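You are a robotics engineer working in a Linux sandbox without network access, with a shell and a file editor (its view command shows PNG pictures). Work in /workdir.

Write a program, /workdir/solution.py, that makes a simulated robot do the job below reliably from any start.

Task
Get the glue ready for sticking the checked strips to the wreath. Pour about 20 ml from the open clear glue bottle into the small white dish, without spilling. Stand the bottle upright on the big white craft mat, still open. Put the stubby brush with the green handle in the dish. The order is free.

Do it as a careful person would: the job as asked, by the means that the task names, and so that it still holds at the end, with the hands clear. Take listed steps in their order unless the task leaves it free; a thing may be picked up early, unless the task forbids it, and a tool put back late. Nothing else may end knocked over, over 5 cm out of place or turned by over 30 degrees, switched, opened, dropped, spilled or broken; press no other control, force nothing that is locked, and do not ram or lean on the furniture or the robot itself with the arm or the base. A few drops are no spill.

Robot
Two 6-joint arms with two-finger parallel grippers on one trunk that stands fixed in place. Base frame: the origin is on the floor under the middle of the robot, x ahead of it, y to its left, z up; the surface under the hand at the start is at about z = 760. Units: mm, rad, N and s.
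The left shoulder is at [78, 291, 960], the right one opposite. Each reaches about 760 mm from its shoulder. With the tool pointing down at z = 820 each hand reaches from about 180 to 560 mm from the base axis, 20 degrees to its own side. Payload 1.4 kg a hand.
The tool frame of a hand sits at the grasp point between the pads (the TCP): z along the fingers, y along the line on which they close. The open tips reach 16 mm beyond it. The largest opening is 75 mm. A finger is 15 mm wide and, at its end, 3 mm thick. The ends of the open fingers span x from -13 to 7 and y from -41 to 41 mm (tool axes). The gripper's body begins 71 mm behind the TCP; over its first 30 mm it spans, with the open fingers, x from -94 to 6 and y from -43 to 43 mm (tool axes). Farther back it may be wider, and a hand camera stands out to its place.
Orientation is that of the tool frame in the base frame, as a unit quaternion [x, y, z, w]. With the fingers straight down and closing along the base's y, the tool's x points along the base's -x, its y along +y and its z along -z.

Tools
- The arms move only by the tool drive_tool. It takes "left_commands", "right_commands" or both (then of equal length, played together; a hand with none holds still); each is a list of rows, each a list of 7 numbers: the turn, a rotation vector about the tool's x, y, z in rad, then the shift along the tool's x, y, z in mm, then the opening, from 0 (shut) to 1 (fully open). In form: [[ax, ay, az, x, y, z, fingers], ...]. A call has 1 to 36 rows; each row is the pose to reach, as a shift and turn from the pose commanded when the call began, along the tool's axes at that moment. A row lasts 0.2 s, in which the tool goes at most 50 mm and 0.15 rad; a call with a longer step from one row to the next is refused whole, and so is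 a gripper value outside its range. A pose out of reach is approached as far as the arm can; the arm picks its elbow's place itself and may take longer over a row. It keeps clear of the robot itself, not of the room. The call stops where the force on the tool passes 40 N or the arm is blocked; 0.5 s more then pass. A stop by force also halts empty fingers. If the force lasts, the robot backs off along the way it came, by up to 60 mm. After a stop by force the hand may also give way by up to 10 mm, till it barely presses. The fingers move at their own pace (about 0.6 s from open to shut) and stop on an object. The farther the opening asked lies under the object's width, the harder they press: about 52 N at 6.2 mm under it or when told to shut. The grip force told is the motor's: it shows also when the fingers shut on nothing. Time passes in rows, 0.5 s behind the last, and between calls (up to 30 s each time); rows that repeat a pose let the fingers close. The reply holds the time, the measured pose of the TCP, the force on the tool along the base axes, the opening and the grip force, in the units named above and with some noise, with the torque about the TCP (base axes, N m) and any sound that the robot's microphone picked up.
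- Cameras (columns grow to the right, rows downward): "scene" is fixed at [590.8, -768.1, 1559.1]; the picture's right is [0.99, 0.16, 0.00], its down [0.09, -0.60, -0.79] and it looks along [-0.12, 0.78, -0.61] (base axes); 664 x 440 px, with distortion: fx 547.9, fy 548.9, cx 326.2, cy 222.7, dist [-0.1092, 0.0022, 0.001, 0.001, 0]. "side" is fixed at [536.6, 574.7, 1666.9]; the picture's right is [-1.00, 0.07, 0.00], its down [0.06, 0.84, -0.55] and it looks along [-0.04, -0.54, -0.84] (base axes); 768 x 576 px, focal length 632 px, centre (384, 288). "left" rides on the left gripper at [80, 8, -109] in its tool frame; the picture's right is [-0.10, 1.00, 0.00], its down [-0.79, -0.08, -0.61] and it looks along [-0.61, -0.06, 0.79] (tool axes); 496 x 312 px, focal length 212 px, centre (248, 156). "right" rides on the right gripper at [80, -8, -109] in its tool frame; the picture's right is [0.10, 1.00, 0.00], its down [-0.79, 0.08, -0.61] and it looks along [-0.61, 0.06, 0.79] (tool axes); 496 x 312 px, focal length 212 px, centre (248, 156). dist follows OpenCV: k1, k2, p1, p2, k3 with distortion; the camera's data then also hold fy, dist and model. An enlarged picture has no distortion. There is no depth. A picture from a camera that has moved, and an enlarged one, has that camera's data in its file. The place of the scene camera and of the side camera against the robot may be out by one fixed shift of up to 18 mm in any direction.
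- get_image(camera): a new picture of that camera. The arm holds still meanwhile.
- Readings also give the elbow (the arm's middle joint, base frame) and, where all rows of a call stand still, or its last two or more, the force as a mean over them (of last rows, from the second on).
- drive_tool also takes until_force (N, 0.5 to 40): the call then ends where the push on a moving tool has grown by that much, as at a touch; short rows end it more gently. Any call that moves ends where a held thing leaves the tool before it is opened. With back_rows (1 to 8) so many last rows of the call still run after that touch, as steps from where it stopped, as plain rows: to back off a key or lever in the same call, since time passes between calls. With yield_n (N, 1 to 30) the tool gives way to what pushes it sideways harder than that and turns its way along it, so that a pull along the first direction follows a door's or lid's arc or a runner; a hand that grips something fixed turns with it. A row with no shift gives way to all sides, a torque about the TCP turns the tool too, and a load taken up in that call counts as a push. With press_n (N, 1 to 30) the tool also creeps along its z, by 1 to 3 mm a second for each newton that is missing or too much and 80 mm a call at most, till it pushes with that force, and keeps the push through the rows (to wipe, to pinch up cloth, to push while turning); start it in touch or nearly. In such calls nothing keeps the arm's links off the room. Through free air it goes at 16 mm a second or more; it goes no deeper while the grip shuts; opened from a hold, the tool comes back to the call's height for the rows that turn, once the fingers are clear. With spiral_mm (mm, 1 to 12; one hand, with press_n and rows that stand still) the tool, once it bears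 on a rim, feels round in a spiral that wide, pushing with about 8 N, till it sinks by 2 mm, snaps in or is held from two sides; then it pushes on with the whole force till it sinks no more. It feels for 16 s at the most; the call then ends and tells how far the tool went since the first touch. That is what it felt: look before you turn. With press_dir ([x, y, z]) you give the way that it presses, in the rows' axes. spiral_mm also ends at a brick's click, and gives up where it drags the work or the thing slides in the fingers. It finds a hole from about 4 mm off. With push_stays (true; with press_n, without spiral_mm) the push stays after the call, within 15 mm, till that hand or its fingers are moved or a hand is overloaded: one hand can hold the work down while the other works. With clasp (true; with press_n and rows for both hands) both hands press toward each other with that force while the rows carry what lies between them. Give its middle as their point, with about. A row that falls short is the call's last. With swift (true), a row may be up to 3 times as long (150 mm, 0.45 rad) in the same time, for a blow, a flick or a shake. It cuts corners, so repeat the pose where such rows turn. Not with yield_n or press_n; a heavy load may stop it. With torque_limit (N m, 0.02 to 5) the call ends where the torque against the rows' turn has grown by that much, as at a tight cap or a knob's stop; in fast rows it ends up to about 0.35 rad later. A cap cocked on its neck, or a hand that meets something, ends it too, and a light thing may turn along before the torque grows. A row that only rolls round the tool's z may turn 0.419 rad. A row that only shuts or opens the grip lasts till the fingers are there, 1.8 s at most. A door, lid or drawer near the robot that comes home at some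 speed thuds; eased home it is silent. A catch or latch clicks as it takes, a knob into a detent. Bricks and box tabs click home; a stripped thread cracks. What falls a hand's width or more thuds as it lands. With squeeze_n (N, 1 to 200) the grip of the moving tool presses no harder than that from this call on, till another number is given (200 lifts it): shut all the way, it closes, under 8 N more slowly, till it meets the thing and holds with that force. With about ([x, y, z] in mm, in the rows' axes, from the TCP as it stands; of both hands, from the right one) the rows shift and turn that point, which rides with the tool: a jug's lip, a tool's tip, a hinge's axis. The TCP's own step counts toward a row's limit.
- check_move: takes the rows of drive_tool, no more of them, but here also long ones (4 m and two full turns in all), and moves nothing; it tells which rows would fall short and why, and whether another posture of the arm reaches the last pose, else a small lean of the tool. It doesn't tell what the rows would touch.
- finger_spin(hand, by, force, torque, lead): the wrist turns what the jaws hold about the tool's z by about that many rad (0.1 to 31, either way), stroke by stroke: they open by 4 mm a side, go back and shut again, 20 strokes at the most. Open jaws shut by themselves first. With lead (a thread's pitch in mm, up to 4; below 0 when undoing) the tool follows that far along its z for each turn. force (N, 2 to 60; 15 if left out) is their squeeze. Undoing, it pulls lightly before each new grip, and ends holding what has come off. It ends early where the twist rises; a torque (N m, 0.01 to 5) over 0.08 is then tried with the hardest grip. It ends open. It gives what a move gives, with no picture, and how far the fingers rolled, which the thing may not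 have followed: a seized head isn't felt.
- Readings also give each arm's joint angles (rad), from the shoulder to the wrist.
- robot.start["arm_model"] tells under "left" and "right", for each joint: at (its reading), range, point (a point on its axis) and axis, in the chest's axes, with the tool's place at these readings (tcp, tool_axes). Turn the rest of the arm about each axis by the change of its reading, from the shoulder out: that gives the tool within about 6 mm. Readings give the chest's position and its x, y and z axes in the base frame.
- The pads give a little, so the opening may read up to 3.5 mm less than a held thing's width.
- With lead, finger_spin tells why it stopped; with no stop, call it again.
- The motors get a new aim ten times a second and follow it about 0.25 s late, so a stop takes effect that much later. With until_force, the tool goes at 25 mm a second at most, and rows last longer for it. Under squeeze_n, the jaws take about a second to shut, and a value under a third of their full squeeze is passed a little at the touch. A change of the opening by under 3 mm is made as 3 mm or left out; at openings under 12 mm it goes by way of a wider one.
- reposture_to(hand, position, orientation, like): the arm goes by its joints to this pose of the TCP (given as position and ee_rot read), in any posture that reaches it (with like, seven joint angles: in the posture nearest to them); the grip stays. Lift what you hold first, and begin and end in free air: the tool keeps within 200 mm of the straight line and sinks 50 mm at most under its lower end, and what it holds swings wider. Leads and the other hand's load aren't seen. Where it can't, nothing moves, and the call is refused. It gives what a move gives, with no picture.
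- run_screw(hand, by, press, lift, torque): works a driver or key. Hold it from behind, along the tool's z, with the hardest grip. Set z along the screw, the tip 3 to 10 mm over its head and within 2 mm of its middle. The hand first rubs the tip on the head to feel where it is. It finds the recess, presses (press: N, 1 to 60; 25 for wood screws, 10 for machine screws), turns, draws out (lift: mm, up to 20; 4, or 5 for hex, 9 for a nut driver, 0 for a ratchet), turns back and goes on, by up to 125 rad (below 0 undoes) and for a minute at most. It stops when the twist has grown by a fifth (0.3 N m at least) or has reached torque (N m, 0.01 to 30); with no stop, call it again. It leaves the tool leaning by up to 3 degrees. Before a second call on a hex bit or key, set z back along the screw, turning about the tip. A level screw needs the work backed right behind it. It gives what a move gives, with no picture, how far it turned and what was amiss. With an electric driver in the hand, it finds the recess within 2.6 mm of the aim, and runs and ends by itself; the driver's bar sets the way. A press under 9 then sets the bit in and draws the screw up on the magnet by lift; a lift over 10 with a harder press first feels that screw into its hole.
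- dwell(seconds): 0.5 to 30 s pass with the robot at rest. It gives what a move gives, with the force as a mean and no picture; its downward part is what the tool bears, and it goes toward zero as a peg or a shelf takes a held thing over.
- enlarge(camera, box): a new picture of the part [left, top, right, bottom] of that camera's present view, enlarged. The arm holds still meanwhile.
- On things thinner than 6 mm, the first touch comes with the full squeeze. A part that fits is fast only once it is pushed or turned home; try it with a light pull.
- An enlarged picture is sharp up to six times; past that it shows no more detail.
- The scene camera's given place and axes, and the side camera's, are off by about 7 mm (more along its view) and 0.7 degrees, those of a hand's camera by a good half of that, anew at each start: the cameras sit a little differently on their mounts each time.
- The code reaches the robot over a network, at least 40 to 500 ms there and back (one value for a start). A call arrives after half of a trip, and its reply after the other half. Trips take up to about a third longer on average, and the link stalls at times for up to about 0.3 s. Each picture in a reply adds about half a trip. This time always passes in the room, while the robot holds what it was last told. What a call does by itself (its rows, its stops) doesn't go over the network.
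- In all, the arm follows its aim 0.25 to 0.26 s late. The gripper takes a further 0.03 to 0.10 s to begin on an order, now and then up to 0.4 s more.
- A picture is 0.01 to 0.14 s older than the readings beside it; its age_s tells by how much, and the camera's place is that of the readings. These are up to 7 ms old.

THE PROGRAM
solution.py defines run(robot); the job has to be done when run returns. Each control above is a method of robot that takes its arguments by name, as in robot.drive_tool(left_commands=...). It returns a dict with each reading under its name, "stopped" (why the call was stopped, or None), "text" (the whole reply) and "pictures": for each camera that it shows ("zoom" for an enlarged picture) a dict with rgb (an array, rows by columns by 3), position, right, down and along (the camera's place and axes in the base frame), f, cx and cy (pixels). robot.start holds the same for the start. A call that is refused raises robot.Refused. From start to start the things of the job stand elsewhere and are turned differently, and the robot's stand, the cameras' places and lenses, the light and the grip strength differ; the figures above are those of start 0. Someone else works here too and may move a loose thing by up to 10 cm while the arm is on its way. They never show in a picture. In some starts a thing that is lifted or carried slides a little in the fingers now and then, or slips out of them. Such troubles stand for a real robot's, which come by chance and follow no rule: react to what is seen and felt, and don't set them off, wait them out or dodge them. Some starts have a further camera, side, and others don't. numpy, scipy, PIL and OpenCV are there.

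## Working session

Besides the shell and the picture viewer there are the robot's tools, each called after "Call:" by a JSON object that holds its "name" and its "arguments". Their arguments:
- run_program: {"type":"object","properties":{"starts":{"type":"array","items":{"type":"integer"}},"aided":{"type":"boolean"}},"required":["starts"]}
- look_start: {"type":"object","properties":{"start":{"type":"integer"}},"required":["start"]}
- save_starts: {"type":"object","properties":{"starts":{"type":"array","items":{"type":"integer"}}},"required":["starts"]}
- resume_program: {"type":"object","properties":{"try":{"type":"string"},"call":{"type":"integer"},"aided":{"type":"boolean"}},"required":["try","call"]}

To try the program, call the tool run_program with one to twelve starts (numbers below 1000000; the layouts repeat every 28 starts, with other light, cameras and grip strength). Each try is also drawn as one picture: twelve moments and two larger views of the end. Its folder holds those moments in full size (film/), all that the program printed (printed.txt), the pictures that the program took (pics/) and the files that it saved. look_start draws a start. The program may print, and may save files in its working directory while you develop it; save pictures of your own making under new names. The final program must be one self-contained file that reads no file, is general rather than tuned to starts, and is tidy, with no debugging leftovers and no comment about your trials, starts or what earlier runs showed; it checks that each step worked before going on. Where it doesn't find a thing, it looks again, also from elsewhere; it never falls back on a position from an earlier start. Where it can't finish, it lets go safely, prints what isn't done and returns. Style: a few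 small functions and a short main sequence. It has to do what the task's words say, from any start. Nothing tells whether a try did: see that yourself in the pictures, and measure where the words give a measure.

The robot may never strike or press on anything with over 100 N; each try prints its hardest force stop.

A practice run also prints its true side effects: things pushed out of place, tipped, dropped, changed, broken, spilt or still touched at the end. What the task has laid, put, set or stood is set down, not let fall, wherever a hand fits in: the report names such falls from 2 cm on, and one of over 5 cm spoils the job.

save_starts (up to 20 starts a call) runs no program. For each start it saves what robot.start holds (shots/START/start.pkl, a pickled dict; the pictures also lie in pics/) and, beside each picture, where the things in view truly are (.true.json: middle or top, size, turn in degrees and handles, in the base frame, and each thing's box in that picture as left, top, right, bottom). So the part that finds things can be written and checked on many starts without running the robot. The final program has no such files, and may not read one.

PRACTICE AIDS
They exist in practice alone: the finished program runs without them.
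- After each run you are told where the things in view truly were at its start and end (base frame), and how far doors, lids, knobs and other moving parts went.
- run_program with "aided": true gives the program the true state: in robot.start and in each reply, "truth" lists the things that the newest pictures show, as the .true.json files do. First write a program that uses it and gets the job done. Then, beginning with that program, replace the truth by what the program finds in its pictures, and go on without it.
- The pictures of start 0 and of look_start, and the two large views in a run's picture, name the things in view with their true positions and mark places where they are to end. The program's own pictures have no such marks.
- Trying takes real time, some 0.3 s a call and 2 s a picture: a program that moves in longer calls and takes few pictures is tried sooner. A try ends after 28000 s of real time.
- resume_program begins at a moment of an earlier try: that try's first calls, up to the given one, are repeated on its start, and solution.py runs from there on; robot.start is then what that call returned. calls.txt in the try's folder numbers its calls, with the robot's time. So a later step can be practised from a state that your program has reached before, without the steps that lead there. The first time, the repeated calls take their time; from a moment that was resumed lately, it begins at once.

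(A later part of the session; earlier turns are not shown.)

```bash
cd /workdir; cat src/a_geometry.py src/b_vision.py
```

```text
"""Pours 20 ml of glue into the dish, stands the bottle on the mat and puts the brush in the dish.

Lengths are in mm. A pose is a 4 x 4 frame, and a hold is the tool's frame within a thing's frame.
"""
import cv2
import numpy as np
from numpy.linalg import inv, norm
from scipy import ndimage, optimize
from scipy.spatial.transform import Rotation

X, Y, Z = np.eye(3)
TABLE = 760.
PORTION = 20.
BOTTLE_RADIUS, BOTTLE_HEIGHT, PURPLE_BAND = 22.5, 116., 66.
BOTTLE_PROFILE = [82, 94, 98, 104.5, 107], [22.5, 19.6, 18, 12, 10.2]
DISH_RADIUS, DISH_HEIGHT = 37.3, 28.5
MAT_SIZE = np.array([638., 429.])
CLUTTER_HEIGHT, CAP_HEIGHT = 28., 38.

SHOULDERS = {'left': np.array([60., 300, 960]), 'right': np.array([60., -300, 960])}
UPPER_ARM, FOREARM, WRIST, ELBOW_OFFSET = 264., 252.2, 74., .2402
JOINT_RANGE = np.array([[-2.5, -1.536, .035, -1.536, -1.536, -2.059], [2.5, 2.059, 3.054, 1.536, 1.536, 2.059]])
CROSSBAR_MIDDLE, CROSSBAR_HALF = np.array([45., 0, 827]), np.array([115., 436, 37])
WIDE_OPEN, SAG = 75., 6.


class Trouble(Exception):
    """A step did not work."""


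# ---------------------------------------------------------------- frames and kinematics

def at(position):
    """Frames that only shift."""
    frame = np.tile(np.eye(4), np.shape(position)[:-1] + (1, 1))
    frame[..., :3, 3] = position
    return frame


def turn(axis, degrees):
    """Frames that only turn."""
    frame = np.tile(np.eye(4), (np.size(degrees), 1, 1))
    frame[:, :3, :3] = Rotation.from_rotvec(np.outer(np.radians(degrees), axis)).as_matrix()
    return frame.reshape(np.shape(degrees) + (4, 4))


def origin(frame):
    return frame[..., :3, 3]


def carry(frame, points):
    """Points of a frame in the coordinates that the frame is given in."""
    return points @ np.swapaxes(frame[..., :3, :3], -1, -2) + origin(frame)[..., None, :]


def angle_between(frame, other):
    return Rotation.from_matrix((inv(frame) @ other)[..., :3, :3]).magnitude()


def lifted(poses, *heights):
    """Each of the poses at each of the heights above it."""
    return at(np.outer(heights, Z)) @ poses[..., None, :, :]


def bearing(angle):
    return np.stack([np.cos(angle), np.sin(angle), np.zeros_like(angle)], -1)


def mesh(*axes):
    """Every combination of the values, one to a row."""
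    return np.stack(np.meshgrid(*axes, indexing='ij'), -1).reshape(-1, len(axes))


def inverse(side, tool):
    """Joint angles for tool poses, and the play left to the limits (mm of reach, 0.01 rad of a joint)."""
    x, y, z = (tool[..., :3, k] for k in range(3))
    hand = origin(tool) - 166.3 * z - 44 * x - SHOULDERS[side]
    yaw = np.arctan2(hand[..., 1], hand[..., 0])
    out = bearing(yaw)
    swing = np.arcsin(np.clip(z[..., 1] * out[..., 0] - z[..., 0] * out[..., 1], -1, 1))
    dip = (np.arctan2(-z[..., 2], (z * out).sum(-1)) + 2) % (2 * np.pi) - 2
    ahead = norm(hand[..., :2], axis=-1) - 20 - WRIST * np.cos(dip)
    above = hand[..., 2] + WRIST * np.sin(dip)
    span = np.hypot(ahead, above)
    bend = np.arccos(np.clip((span ** 2 - UPPER_ARM ** 2 - FOREARM ** 2) / (2 * UPPER_ARM * FOREARM), -1, 1))
    lift = np.arctan2(ahead, above) - np.arctan2(FOREARM * np.sin(bend), UPPER_ARM + FOREARM * np.cos(bend))
    under = -np.sin(dip)[..., None] * out - np.cos(dip)[..., None] * Z
    roll = np.arctan2(-(y * under).sum(-1), (x * under).sum(-1))
    elbow = bend + ELBOW_OFFSET
    joints = np.stack([yaw, lift, elbow, dip + np.pi / 2 - lift - elbow, swing, roll], -1)
    play = 100 * np.minimum(joints - JOINT_RANGE[0], JOINT_RANGE[1] - joints).min(-1)
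    return joints, np.minimum(play, UPPER_ARM + FOREARM - span)


def forward(side, joints):
    """Tool poses for joint angles, and the middles of six balls round the elbow, forearm and wrist."""
    yaw, lift, bend, flex, swing, roll = np.moveaxis(joints, -1, 0)
    out = bearing(yaw)

    def link(lean):
        return np.sin(lean)[..., None] * out + np.cos(lean)[..., None] * Z

    elbow = SHOULDERS[side] + 20 * out + UPPER_ARM * link(lift)
    wrist = elbow + FOREARM * link(lift + bend - ELBOW_OFFSET)
    lean = lift + bend + flex
    hand = wrist + WRIST * link(lean)
    tool = (at(hand) @ turn(Z, np.degrees(yaw)) @ turn(Y, np.degrees(lean)) @ turn(X, -np.degrees(swing))
            @ turn(Z, np.degrees(roll)) @ at([44, 0, 166.3]))
    forearm = [wrist + share * (elbow - wrist) for share in (0, .3, .65, 1)]
    return tool, np.stack([hand, hand + 58 * link(lean - np.pi / 2), *forearm], -2)


def hand_balls(opening):
    """Rows of x, y, z and radius that fill the hand, the four at the fingertips first."""
    finger = np.array([[-3, 3, 10, 7], [-5, 8, -12, 13], [-8, 13, -45, 17], [-35, 10, -40, 16],
                       [-65, 9, -52, 13], [-90, 9, -52, 12]]) + [0, opening / 2, 0, 0]
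    half = np.vstack([finger, [[-15, 27, -82, 26], [-72, 27, -82, 26]]])
    middle = [[-44, 0, -115, 34], [25, 0, -113, 12], [55, 0, -113, 12], [86, 0, -118, 21]]
    return np.vstack([np.hstack([half, half * [1, -1, 1, 1]]).reshape(-1, 4), middle])


def from_crossbar(points):
    """How far points are from the bar that carries the robot's shoulders."""
    return norm(np.maximum(np.abs(points - CROSSBAR_MIDDLE) - CROSSBAR_HALF, 0), axis=-1)


def behind_crossbar(eye, points):
    """Whether the crossbar comes between the eye and the points."""
    low, high = ((CROSSBAR_MIDDLE + side * (CROSSBAR_HALF + 8) - eye) / (points - eye + 1e-6) for side in (-1, 1))
    return np.minimum(low, high).max(-1).clip(0) < np.maximum(low, high).min(-1).clip(None, 1)


def between(start, goal):
    """Close-set poses along the straight way."""
    share = np.linspace(0, 1, 200)
    twist = Rotation.from_matrix(start[:3, :3].T @ goal[:3, :3]).as_rotvec()
    return at(share[:, None] * (origin(goal) - origin(start))) @ start @ turn(twist, np.degrees(share))


def paced(path, stride):
    """Thins close-set poses to steps of at most this many mm, with a radian counting as 350."""
    length = np.cumsum(np.maximum(norm(origin(path[1:] - path[:-1]), axis=1), 350 * angle_between(path[1:], path[:-1])))
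    marks = np.linspace(0, length[-1], int(length[-1] / stride) + 2)[1:]
    return path[1:][np.searchsorted(length, marks - 1e-9)]


# ---------------------------------------------------------------- pictures

CELL = 2.
GROUND = mesh(np.arange(-100, 1100, CELL), np.arange(-1000, 1000, CELL), [TABLE]).reshape(600, 1000, 3)


def blur(image, sigma):
    return cv2.GaussianBlur(image, (0, 0), sigma)


def project(picture, points):
    """Column and row of points in a picture."""
    rays = points - picture['position']
    depth = np.maximum(rays @ picture['along'], 1)
    x, y = rays @ picture['right'] / depth, rays @ picture['down'] / depth
    k1, k2 = picture.get('dist', (0, 0))[:2]
    square = np.minimum(x * x + y * y, 2)
    bulge = 1 + k1 * square + k2 * square ** 2
    return np.stack([picture['cx'] - .5 + picture['f'] * x * bulge,
                     picture['cy'] - .5 + picture.get('fy', picture['f']) * y * bulge], -1)


def sample(image, pixels):
    """The image's values at pixels given as column and row; not a number outside it."""
    count = pixels.size // 2
    block = np.resize(pixels.astype(np.float32), (count // 1024 + 1, 1024, 2))
    values = cv2.remap(image, block, None, cv2.INTER_LINEAR, borderValue=(np.nan,) * 4)
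    return values.reshape(-1, *image.shape[2:])[:count].reshape(pixels.shape[:-1] + image.shape[2:])


def shades(picture, sigma=.7):
    """Lightness, greenness and warmth as logarithms, so that light and colour cast only add a constant."""
    red, green, blue = np.moveaxis(np.log(blur(picture['rgb'].astype(np.float32), sigma) + 12), -1, 0)
    return np.dstack([(red + green + blue) / 3, green - (red + blue) / 2, red - blue])


def edges(picture, sigma):
    """Edge directions as doubled angles, faint edges counting nearly as much as strong ones; and purple lines on white."""
    light, green, warm = cv2.split(shades(picture, max(.6, sigma / 2)))
    slopes = [cv2.Sobel(layer, cv2.CV_32F, 1, 0) + 1j * cv2.Sobel(layer, cv2.CV_32F, 0, 1)
              for layer in (light / 8, blur(green, sigma) * 3 / 8)]
    doubled, energy = sum(s * s for s in slopes), sum(np.abs(s) ** 2 for s in slopes)
    scale = np.sqrt(blur(energy, sigma) * blur(energy, 3 * sigma)) + (.012 / max(1, sigma / 1.2)) ** 2
    gaudy = np.maximum(np.maximum(green - np.median(green), np.abs(warm - np.median(warm)) / 3) - .12, 0)
    purple = blur(np.clip((blur(green - 3 * gaudy, 3 * sigma) - green) * 12, -.5, 1), sigma)
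    return np.dstack([blur(doubled.real, sigma) / scale, blur(doubled.imag, sigma) / scale, purple])


def arc(radius, height, span, count, weight=1.):
    """Radius, height, angle from the viewer and weight of points on a level arc, as the outlines give them."""
    return radius, height, np.radians(span) * (2 * np.arange(count) + 1 - count) / count, weight


def dish_outline(away, above):
    return [arc(DISH_RADIUS, DISH_HEIGHT, 180, 36)]


def bottle_outline(away, above, overhead=2.3):
    """What shows of the bottle from so far away and above; from overhead it is rings, with no further ring outside."""
    def brim(angle, weight=1., beyond=0):
        lean, leans = np.arctan2(22 - away * np.cos(angle), above - 90), [-.01, .01, .22, .26, .32, .7, .8]
        return (np.interp(lean, leans, [22, 22.5, 22.5, 19.6, 18.6, 18, 12]) + beyond,
                np.interp(lean, leans, [1.5, 82, 82, 94, 97, 98, 104.5]), angle, weight)

    def sides(heights):
        radius, upper, lower = (np.interp(heights + step, *BOTTLE_PROFILE) for step in (0, .5, -.5))
        graze = np.arccos(np.clip((radius + (upper - lower) * (above - heights)) / away, -1, 1))
        return [(radius, heights, graze, 1.), (radius, heights, -graze, 1.)]

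    steepness = np.median((above - 90) / np.maximum(away, 1))
    if steepness > overhead:
        around = np.arange(28) * np.pi / 14
        return [brim(around, 2), brim(around[::2], -1.3, 1.9), brim(around[1::2], -1.3, 3.1),
                arc(10.2, BOTTLE_HEIGHT, 180, 20, 1.5), arc(9.2, 106, 180, 10)]
    shoulder = [brim(np.radians(np.linspace(100, 260, 17)))] if steepness > .33 else sides(np.linspace(86, 113, 8))
    return [*shoulder, *sides(np.linspace(8, 80, 7)), arc(22.6, PURPLE_BAND, 80, 14), arc(21.5, 1.5, 70, 6),
            arc(10.2, BOTTLE_HEIGHT, 180, 10)]


def held_bottle_outline(away, above):
    return bottle_outline(away, above, 1.2)


def likeness(picture, field, outline, frames):
    """How well a round thing's outline lies on the picture's edges, for each of its frames."""
    if len(frames) > 4000:
        return np.concatenate([likeness(picture, field, outline, half) for half in np.array_split(frames, 2)])
    eye = np.einsum('nji,nj->ni', frames[:, :3, :3], picture['position'] - origin(frames))
    away = norm(eye[:, :2], axis=1, keepdims=True)
    parts = [np.broadcast_arrays(*part, away)[:4] for part in outline(away, eye[:, 2:])]
    radius, height, angle, weight = np.concatenate(parts, -1)
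    angle = angle + np.arctan2(eye[:, 1:2], eye[:, :1])
    points, further = (carry(frames, radius[..., None] * bearing(angle + step) + height[..., None] * Z) for step in (0, .002))
    pixels = project(picture, points)
    along = weight * np.exp(2j * np.angle((project(picture, further) - pixels) @ [1, 1j]))
    match = (sample(field, pixels) * np.stack([-along.real, -along.imag, 2 * (height == PURPLE_BAND)], -1)).sum(-1)
    if norm(eye, axis=1).max() < 500:
        match[behind_crossbar(picture['position'], points)] = np.nan
    return np.nansum(match, 1) / np.maximum(np.isfinite(match).sum(1), .6 * match.shape[1])


def locate(picture, outline, guess, reach, lean=0.):
    """The best frame of a round thing within reach (x, y, z) and lean (degrees) of the guess, and its likeness."""
    middle = at(np.concatenate([np.ravel(part[1]) for part in outline(*np.full((2, 1, 1), 200.))]).mean() * Z)
    scale = picture['f'] / norm(origin(guess @ middle) - picture['position'])
    limits, random = np.r_[reach, lean, lean] + 1e-9, np.random.default_rng(0)

    def frames(steps):
        frame = at(steps[:, :3])
        frame[:, :3, :3] = Rotation.from_rotvec(np.c_[steps[:, 3:], 0 * steps[:, 0]], degrees=True).as_matrix()
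        return guess @ middle @ frame @ inv(middle)

    def scores(steps, field):
        fits = likeness(picture, field, outline, frames(steps.reshape(-1, 5)))
        return fits.reshape(steps.shape[:-1]) - (steps / limits) ** 2 @ [0, 0, .15, .05, .05]

    pitch = 4 if max(reach) > 30 else 2
    axes = [step * np.arange(-(half // step), half // step + 1) for half, step in zip(reach, (pitch, pitch, 4))]
    steps = mesh(*axes, [0.], [0.])
    coarse = scores(steps, edges(picture, max(1, .4 * pitch * scale))).reshape([len(axis) for axis in axes])
    best = steps[np.argsort(-np.where(coarse == ndimage.maximum_filter(coarse, 3), coarse, coarse - .1), None)[:24]]
    for width, count in (1.1, 24), (.7, 8), (.45, 3):
        field = edges(picture, max(1, width * scale))
        for _ in range(6):
            tries = best[:count, None] + random.normal(size=(1000 // count, 5)) * 3 * width * random.random((1000 // count, 1)) ** 2
            tries = np.clip(np.hstack([best[:count, None], tries]), -limits, limits)
            fits = scores(tries, field)
            best = tries[np.arange(count), fits.argmax(1)][np.argsort(-fits.max(1))]
    return frames(best)[0], fits.max()


def top_view(picture, height):
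    """The shades over GROUND at this height above it: zero for bare table, and -2 out of sight."""
    view = sample(shades(picture), project(picture, GROUND + height * Z))
    light, green = view[..., 0], ndimage.uniform_filter(np.nan_to_num(view[..., 1]), 7)
    near = (np.abs(GROUND[..., :2] - [450, 0]) < [250, 450]).all(-1) & np.isfinite(light)
    near = near if near.any() else np.isfinite(light)
    lit = near & (light > np.percentile(light[near], 90) - .6)
    bare = lit & (green < np.percentile(green[lit], 40))
    return cv2.split(np.nan_to_num(view - np.median(view[bare], axis=0), nan=-2))


def look_up(chart, points):
    """The values of a chart over GROUND under the points."""
    cells = np.clip((points[..., :2] - GROUND[0, 0, :2]) / CELL + .5, 0, np.array(chart.shape[:2]) - 1).astype(int)
    return chart[cells[..., 0], cells[..., 1]]


def distance_from(mask):
    return CELL * np.minimum(cv2.distanceTransform((~mask).astype(np.uint8), cv2.DIST_L2, 5), 500)


def find_clutter(picture):
    """Where anything but smooth table or mat is seen, or nothing at all."""
    light, green, warm = top_view(picture, 2)
    rough = blur(np.abs(light - blur(light, 3)), 3)
    plain = (light > -1) & (np.abs(blur(green, 2)) < .09) & (np.abs(blur(warm, 2)) < .16)
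    return ~plain | (rough > .012 + 2 * np.median(rough[plain]))


def find_caps(picture):
    """Where small white things stand on the table."""
    light, green, warm = top_view(picture, 10)
    white = blur(np.where(light > -.7, np.clip(green, -.01, .045), np.float32(.045)), 2.5)
    ring = np.abs(np.hypot(*np.ogrid[-16:17, -16:17]) - 15) < .5
    around = (cv2.dilate(white, ring.astype(np.uint8)) + 2 * cv2.filter2D(white, -1, ring / ring.sum())) / 3
    return (white - around > .02) & (blur(light, 2) > -.5) & (blur(np.abs(warm), 2) < .12)


def find_mat(picture):
    """The mat's frame, with x along its length, and how well a cool white oblong of its size fits there."""
    light, green, warm = top_view(picture, 2)
    green = blur(green, 2)
    plain = (light > -.6) & (np.abs(warm) < .25) & (np.abs(green) < .09)
    pale = np.where(plain, np.clip(np.minimum(green - .018, .016 - blur(warm, 2)) / .01, -1, 1), np.float32(0))[::2, ::2]
    ahead = np.float32((norm(GROUND[..., :2], axis=-1) < 900) & (GROUND[..., 0] > 400))[::2, ::2]
    size = (MAT_SIZE / 4).astype(int)
    best = 0, None
    for angle in range(0, 180, 2):
        warp = cv2.getRotationMatrix2D((250, 150), angle, 1) + [[0, 0, 0], [0, 0, 100]]
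        turned = cv2.warpAffine(pale, warp, (500, 500))
        inner, whole, outer = (cv2.boxFilter(turned, -1, (size + rim).tolist(), normalize=False) for rim in (-16, 0, 16))
        fits = whole + 3 * (2 * whole - inner - outer)
        _, fit, _, cell = cv2.minMaxLoc(fits * cv2.warpAffine(ahead, warp, (500, 500)))
        column, row = (cv2.invertAffineTransform(warp) @ [*cell, 1]).round().astype(int)
        if fit > best[0]:
            best = fit, at(GROUND[2 * row, 2 * column]) @ turn(Z, 90 - angle)
    return best[1], best[0] / size.prod()


def brush_colours(picture, height):
    """Where the teal of the brush's handle is seen, and where the straw of its bristles."""
    _, green, warm = top_view(picture, height)
    return (green > .13) & (warm < -.8 * green) & (warm > -2.4 * green), (warm > .06) & (warm + green > .19) & (warm < 3.5 * green)


def find_brush(picture, height=0.):
    """The brush's frame (under its handle, x toward the bristles) and how well its colours fit there."""
    teal, straw = brush_colours(picture, height + 7)
    hidden = .3 * (behind_crossbar(picture['position'], GROUND) & (GROUND[..., 0] > 80))
    chart = blur(np.dstack([np.maximum(teal, hidden), np.maximum(straw, hidden), teal | straw]), 1.2)
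    plan = mesh(np.arange(-25, 60, 4), np.arange(-22, 23, 4), [0])
    along, across = plan[:, 0], np.abs(plan[:, 1])
    parts = np.c_[(np.abs(along) < 20) & (across < 15 - .2 * np.abs(along)), (np.abs(along - 39) < 15) & (across < 15),
                  (np.abs(along - 17) > 40) | (across > 20)]
    frames = [at([0, 0, TABLE])[None]]
    for colour, middle in (teal, 0), (straw, 39):
        blobs = ndimage.label(colour)[0]
        for blob in np.flatnonzero(np.abs(np.bincount(blobs.ravel()) * CELL ** 2 - 1300) < 1100):
            frames.append(at(GROUND[blobs == blob].mean(0)) @ turn(Z, np.arange(0, 360, 8)) @ at(-middle * X))
    frames, nudges = np.vstack(frames), mesh(*[np.arange(-3, 4)] * 3)
    for step in 3, 1.5, .7, 0:
        handle, bristles, outside = (look_up(chart, carry(frames, plan)) * parts / parts.sum(0)).sum(1).T
        fits = .55 * (handle + np.minimum(bristles, 4 * handle)) - outside
        best = frames[fits.argmax()]
        frames = best @ at(step * nudges * (X + Y) + 17 * X) @ turn(Z, 2 * step * nudges[:, 2]) @ at(-17 * X)
    return at(height * Z) @ best, fits.max()


def find_bottle(picture):
    return locate(picture, bottle_outline, at([450, 0, TABLE]), (380, 600, 0))


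def find_dish(picture):
    return locate(picture, dish_outline, at([450, 0, TABLE]), (380, 600, 0))


FINDERS = {'bottle': (find_bottle, .5), 'dish': (find_dish, .8), 'mat': (find_mat, .5), 'brush': (find_brush, .5)}


def gauge(picture, dish):
    """How much whiter the dish's floor is than its wall, and the ml it holds if glue covers that floor."""
    way = np.arange(-20, 22, .25)
    depth = np.maximum(way, 0)
    radius = 23 + np.minimum(way, 0) + .52 * depth
    sight = origin(dish) - picture['position']
    spokes = bearing(np.arctan2(sight[1], sight[0]) + np.radians(np.arange(-80, 81, 2)))[:, None]
    points = carry(dish, radius[:, None] * spokes + (4.5 + depth[:, None]) * Z)
    white = sample(shades(picture), project(picture, points)) @ [1, 0, -3]
    steps = np.nan_to_num(white[:, :-12] - white[:, 12:])
    shore = np.median(way[6 + steps.argmax(1)][np.isfinite(white[:, -1])])
    volumes = np.cumsum(np.pi * radius ** 2 * np.gradient(depth)) / 1000
    return np.nanmean(white[:, way < -2]) - np.nanmedian(white[:, way > 17]), np.interp(shore, way, volumes)
```

```bash
cd /workdir; cat src/c_arm.py
```

```text
# ---------------------------------------------------------------- the arms and what they have seen

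GRIP_WIDTHS = {'bottle': (34, 50), 'brush': (8, 36)}
THING_BALLS = {'bottle': np.array([[0, 0, 20, 23], [0, 0, 50, 23], [0, 0, 80, 22], [0, 0, 106, 12]]),
               'brush': np.array([[-8, 0, 7, 14], [18, 0, 7, 14], [42, 0, 7, 14]]),
               'dish': np.c_[DISH_RADIUS * bearing(np.arange(12) * np.pi / 6) + DISH_HEIGHT * Z, np.ones(12)]}


def loaded_hand(name, hold):
    thing = THING_BALLS[name]
    return np.vstack([hand_balls(GRIP_WIDTHS[name][1] - 5), np.c_[carry(inv(hold), thing[:, :3]), thing[:, 3]]])


def liking(ease):
    """More ease is better, but ever less so."""
    return np.minimum(ease, 25 * np.tanh(ease / 25))


class Arm:
    """One arm: its measured pose, the pose it was last told, what it holds, and the poses it could not reach."""

    def __init__(self, robot, side):
        self.robot, self.side = robot, side
        self.opening, self.held, self.hold, self.taken_at, self.balks = WIDE_OPEN, None, None, None, []
        self.read(robot.start)
        self.aim, picture = self.pose, robot.start['pictures'][side]
        self.camera = {**picture, 'position': origin(inv(self.pose) @ at(picture['position'])),
                       **{axis: picture[axis] @ self.pose[:3, :3] for axis in ('right', 'down', 'along')}}

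    def read(self, reply):
        self.pose = at(reply[f'{self.side}_position'])
        self.pose[:3, :3] = Rotation.from_quat(reply[f'{self.side}_ee_rot']).as_matrix()
        self.width = reply[f'{self.side}_gripper_width']

    def here(self):
        """The measured place with the told axes; starting every move from it takes out the sag."""
        return at(origin(self.pose) - origin(self.aim)) @ self.aim

    def play(self, poses, **options):
        """Drives through the poses in one call, and tells whether the last was reached."""
        steps = inv(self.here()) @ np.vstack([paced(between(self.here(), poses[0]), 45), poses[1:]])
        rows = np.c_[Rotation.from_matrix(steps[:, :3, :3]).as_rotvec(), origin(steps), [self.opening / WIDE_OPEN] * len(steps)]
        reply = self.robot.drive_tool(**{f'{self.side}_commands': rows.tolist()}, **options)
        self.read(reply)
        miss, limited = norm(origin(poses[-1] - self.pose)), 'out of reach' in reply['text']
        astray = angle_between(poses[-1], self.pose) > np.radians(4) and not limited
        self.aim = self.pose if reply['stopped'] or astray and not options else poses[-1]
        if self.held and (self.width < GRIP_WIDTHS[self.held][0] or 'left the tool' in reply['text']):
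            name, self.held = self.held, None
            raise Trouble(f'the {name} left the fingers')
        arrived = not reply['stopped'] and miss < (16 if limited else 50)
        if limited and not arrived and not reply['stopped']:
            self.balks.append(poses[-1])
        return arrived

    def follow(self, path, stride):
        poses = paced(path, stride)
        for part in np.array_split(poses, len(poses) // 25 + 1):
            if not self.play(part):
                raise Trouble(f'the {self.side} arm was held up')

    def glide(self, goal, stride=15):
        self.follow(between(self.here(), goal), stride)

    def settle(self, goal, tolerance, stride=10):
        """Goes straight to the goal and nudges the tool till the readings agree."""
        for _ in range(4):
            self.glide(goal, stride)
            if norm(origin(self.pose) - origin(goal)) < tolerance:
                return

    def rise(self, height):
        """Lifts a lower tool straight up to this height over the table, as far as the arm can."""
        lack = TABLE + height - origin(self.pose)[2]
        if lack > 20:
            self.play(paced(between(self.here(), at(lack * Z) @ self.here()), 12))

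    def press(self, poses, **options):
        """Drives through the poses while the tool creeps down till it bears lightly on something."""
        return self.play(poses, press_n=3, press_dir=(-Z @ self.aim[:3, :3]).tolist(), **options)

    def touch_down(self, depth):
        """Lowers the tool, by about this depth at most, till it sinks no more."""
        lowest = origin(self.pose)[2] - depth
        while origin(self.pose)[2] > lowest:
            before = origin(self.pose)[2]
            self.press(np.array([self.here()] * 18))
            if origin(self.pose)[2] > before - 2:
                return
        raise Trouble('nothing was felt under the hand')

    def open(self, opening=WIDE_OPEN):
        self.opening, self.held = opening, None
        self.play(self.here()[None])

    def grip(self, name, hold):
        self.opening = 0
        if name == 'brush':
            self.press(np.array([self.here()] * 12), squeeze_n=5)
        else:
            self.play(self.here()[None], squeeze_n=25)
        narrowest, widest = GRIP_WIDTHS[name]
        if not narrowest < self.width < widest:
            raise Trouble(f'the fingers missed the {name}')
        self.held, self.hold, self.taken_at = name, hold, self.here() @ inv(hold)

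    def look(self):
        return self.robot.get_image(camera=self.side)['pictures'][self.side]

    def body(self):
        """Balls that fill the hand and what it holds."""
        return loaded_hand(self.held, self.hold) if self.held else hand_balls(self.opening)


class Bench:
    """The robot and its chart of the table. The hands find the charted things shifted by the offset."""

    def __init__(self, robot):
        self.robot = robot
        self.arms = [Arm(robot, side) for side in SHOULDERS]
        self.things, self.obstacles, self.offset, self.eye = {}, {}, np.zeros(3), np.zeros(3)
        self.poured, self.tipped, self.dry_floor, self.brush_arm = 0., 0., None, None
        self.misses, self.setbacks = 0, 0

    def place(self, name):
        return at(self.offset) @ self.things[name]

    def ease(self, arm, tools, body, floor=-50):
        """The mm that each tool pose leaves to the joints' limits, the robot, the table and what is on it."""
        joints, play = inverse(arm.side, tools)
        for balk in arm.balks:
            play = np.minimum(play, norm((tools - balk) @ [0, 0, 100, 1], axis=-1) - 30)
        within = play > 0
        if not within.any():
            return play - 20
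        centres = np.hstack([carry(tools[within], body[:, :3]), forward(arm.side, joints[within])[1]])
        radii = np.r_[body[:, 3], 34, 40, 42, 34, 34, 45]
        fingertips, forearm = np.arange(len(radii)) < 4, np.arange(len(radii)) >= len(radii) - 3
        charted = centres - self.offset
        height = charted[..., 2] - TABLE
        gaps = [from_crossbar(centres) - 5 * fingertips, height - floor, height + 50 * fingertips]
        gaps += [norm((centres - shoulder)[..., :2], axis=-1) - 50 + 500 * forearm for shoulder in SHOULDERS.values()]
        for name, (distance, top) in self.obstacles.items():
            above = height - top + 70 * fingertips * (name == 'clutter')
            gaps.append(np.hypot(look_up(distance, charted), np.maximum(above, 0)))
        gaps = np.vstack([(np.array(gaps) - radii).min(-1), 1.5 * play[within]])
        play = play - 20
        play[within] = -4 * np.logaddexp.reduce(-gaps / 4)
        return play

    def view(self, arm, name, tools):
        """The share of the thing that the hand camera would see from each tool pose."""
        marks, body = carry(inv(tools) @ self.place(name), THING_BALLS[name][:, :3]), arm.body()
        middle = np.array([arm.camera['cx'], arm.camera['cy']])
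        seen = (np.abs(project(arm.camera, marks) - middle) < middle - 16).all(-1)
        for share in np.linspace(.3, 1, 20):
            points = arm.camera['position'] + share * (marks - arm.camera['position'])
            seen &= (norm(points[..., None, :] - body[:, :3], axis=-1) > body[:, 3]).all(-1)
            seen &= from_crossbar(carry(tools, points)) > 6
        return seen.mean(-1)

    def viewpoints(self, arm, name, near):
        """Takes the hand in turn to three places round about this pose, those that show the thing best."""
        shifts = mesh(np.arange(-90, 91, 15), np.arange(-90, 91, 15), [0, 20])
        tools = at(shifts) @ near
        view = ndimage.uniform_filter(self.view(arm, name, tools).reshape(13, 13, 2), (3, 3, 1)).ravel()
        merit = 80 * view + 3 * np.minimum(self.ease(arm, tools, arm.body()), 10) - norm(shifts, axis=1) / 3
        for _ in range(3):
            self.travel(arm, tools[merit.argmax()])
            yield arm.look()
            merit[norm(shifts - shifts[merit.argmax()], axis=1) < 50] = -np.inf

    def travel(self, arm, goal):
        """Takes the tool to the goal by the joints, bending the way round whatever is near."""
        share = np.linspace(0, 1, 241)[:, None, None]
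        bulges = np.random.default_rng(0).normal(size=(500, 6)) * np.linspace(0, .7, 500)[:, None]
        start, end = inverse(arm.side, arm.here())[0], inverse(arm.side, goal)[0]
        ways = start + share * (end - start) + 4 * share * (1 - share) * bulges
        tools = forward(arm.side, ways[::10])[0]
        ease = self.ease(arm, tools, arm.body(), CAP_HEIGHT if arm.held else BOTTLE_HEIGHT)
        if arm.held == 'bottle':
            ease = np.minimum(ease, 3 * (58 - np.degrees(np.arccos(np.clip((tools @ inv(arm.hold))[..., 2, 2], -1, 1)))))
        slack = 100 * share[::10, 0]
        lack = (np.minimum(np.minimum(ease[0] + slack, ease[-1] + slack[::-1]), 30) - ease).max(0)
        best = (lack + 8 * norm(bulges, axis=1)).argmin()
        if lack[best] > 25:
            raise Trouble(f'the {arm.side} arm has no clear way')
        arm.follow(forward(arm.side, ways[:, best])[0], 25 if arm.held else 36)

    def park(self, arm):
        """Swings an empty arm up and back beside its shoulder, out of the cameras' sight."""
        rest = forward(arm.side, np.array([1.9 * np.sign(SHOULDERS[arm.side][1]), -.2, 2, 1.15, 0, 0]))[0]
        if not arm.held and norm(origin(arm.pose) - origin(rest)) > 40:
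            arm.rise(180)
            self.travel(arm, rest)

    def fixed_views(self):
        for arm in self.arms:
            self.park(arm)
        for camera in sorted({'scene', 'side'} & set(self.robot.start['pictures'])):
            yield self.robot.get_image(camera=camera)['pictures'][camera]

    def hand_views(self):
        for arm in self.arms:
            outward = np.sign(SHOULDERS[arm.side][1])
            for yaw in [] if arm.held else [.9, .2, -.5]:
                self.travel(arm, forward(arm.side, np.array([outward * yaw, .15, 1.35, 1.4, 0, 0]))[0])
                yield arm.look()
            self.park(arm)

    def survey(self, *names):
        """Finds the things and charts the table, with the hand cameras too if the fixed ones aren't sure."""
        pictures, frames, sureness, thorough = [], [], [], self.misses % 3 == 2
        for views in self.fixed_views, self.hand_views:
            for picture in views():
                found = [FINDERS[name][0](picture) for name in names]
                pictures.append(picture)
                frames.append([frame for frame, _ in found])
                sureness.append([score / FINDERS[name][1] for name, (_, score) in zip(names, found)])
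                if min(sureness[-1]) > 1.25 and not thorough:
                    break
            missing = [name for name, sure in zip(names, np.max(sureness, 0)) if sure < 1]
            if not missing and not thorough:
                break
        for arm in self.arms:
            self.park(arm)
        if missing:
            raise Trouble(f'the {missing[0]} was not found')
        main = np.min(sureness, 1).argmax()
        sources = np.where(sureness[main] >= np.maximum(.7 * np.max(sureness, 0), 1), main, np.argmax(sureness, 0))
        self.things = {name: frames[sources[k]][k] for k, name in enumerate(names)}
        trusted = not self.misses and np.allclose(self.eye, pictures[main]['position'])
        self.offset, self.eye = SAG * Z + trusted * self.offset * (X + Y), pictures[main]['position']
        self.obstacles = {'clutter': (distance_from(find_clutter(pictures[main])), CLUTTER_HEIGHT)}
        self.chart_caps(pictures[main])
        if 'mat' not in names:
            self.fence()

    def fence(self):
        """Charts the bottle and the dish as things to keep clear of."""
        for name, radius, top in ('bottle', BOTTLE_RADIUS + 10, BOTTLE_HEIGHT), ('dish', DISH_RADIUS, DISH_HEIGHT):
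            self.obstacles[name] = norm(GROUND - origin(self.things[name]), axis=-1) - radius, top

    def chart_caps(self, picture):
        caps = find_caps(picture)
        for name, middle, radius in ('bottle', 0, 25), ('dish', 0, 45), ('brush', 18, 38):
            if name in self.things:
                caps &= norm(GROUND - origin(self.things[name] @ at(middle * X)), axis=-1) > radius
        known = self.obstacles.get('caps', (np.inf,))[0]
        self.obstacles['caps'] = np.minimum(known, distance_from(caps) - 5), CAP_HEIGHT

    def sight(self, arm, name, reach, near=None):
        """Finds a thing again with the hand camera, from here or from near a pose; gives the picture and its frame."""
        expected, least = self.place(name), {'bottle': .55, 'dish': .65, 'brush': .45}[name]
        for picture in [arm.look()] if near is None else self.viewpoints(arm, name, near):
            if name == 'brush':
                frame, score = find_brush(picture, self.offset[2])
            else:
                frame, score = locate(picture, bottle_outline if name == 'bottle' else dish_outline, expected, (reach, reach, 24), 7)
            if score > least and norm(origin(frame) - origin(expected)) < 1.5 * reach:
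                self.rechart(name, frame)
                if not arm.held and reach > 40:
                    self.chart_caps({**picture, 'position': picture['position'] - self.offset})
                if name == 'brush' and norm(origin(frame) - origin(self.place('dish'))) < 150:
                    self.rechart_dish(picture)
                return picture, frame
        self.misses += 1
        raise Trouble(f'the {name} is not where it was seen')

    def rechart(self, name, frame):
        """Takes the way from a thing's charted place to this frame as more offset or, if it is too long, as a move."""
        anchor = at({'bottle': PURPLE_BAND, 'dish': DISH_HEIGHT, 'brush': 0}[name] * Z)
        shift = origin(frame @ anchor) - origin(self.place(name) @ anchor)
        moved = shift * (X + Y) * (norm((self.offset + shift)[:2]) > 42)
        self.offset = self.offset + shift - moved
        if name == 'bottle':
            self.offset[2] = np.clip(self.offset[2], SAG - 12, SAG + 16)
        self.things[name] = at(-self.offset) @ frame if name == 'brush' else at(moved) @ self.things[name]

    def rechart_dish(self, picture):
        """Moves the dish on the chart to where a hand's picture shows it, if it does."""
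        frame, score = locate(picture, dish_outline, self.place('dish'), (30, 30, 4))
        if score > .75:
            self.things['dish'] = at((origin(frame) - origin(self.place('dish'))) * (X + Y)) @ self.things['dish']
            self.fence()

    def whim(self, count):
        """Small random costs, so that a step that keeps failing is tried in other ways."""
        return np.random.default_rng(self.setbacks).random(count) * 5 * (self.setbacks > 1)

    def rate(self, arm, name, ways, body):
        """The ease and the merit of each way, given as a row of tool poses in the thing's frame."""
        tools = self.place(name) @ ways
        ease = self.ease(arm, tools, body).min(1)
        return ease, liking(ease) + 20 * self.view(arm, name, tools[:, :3]).mean(1)

    def hover(self, arm, name, ways, body, cost=0):
        """Takes the best way to its first pose and looks, till the choice stands; gives the way's number."""
        choice = None
        for _ in range(4):
            ease, merit = self.rate(arm, name, ways, body)
            merit -= cost + self.whim(len(merit))
            if choice is not None and (ease[choice] > 12 or merit[choice] > merit.max() - 3):
                break
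            choice = merit.argmax()
            self.sight(arm, name, 52, self.place(name) @ ways[choice, 0])
        self.misses = 0
        if ease[choice] < -14:
            raise Trouble(f'the {name} is out of reach')
        return choice
```

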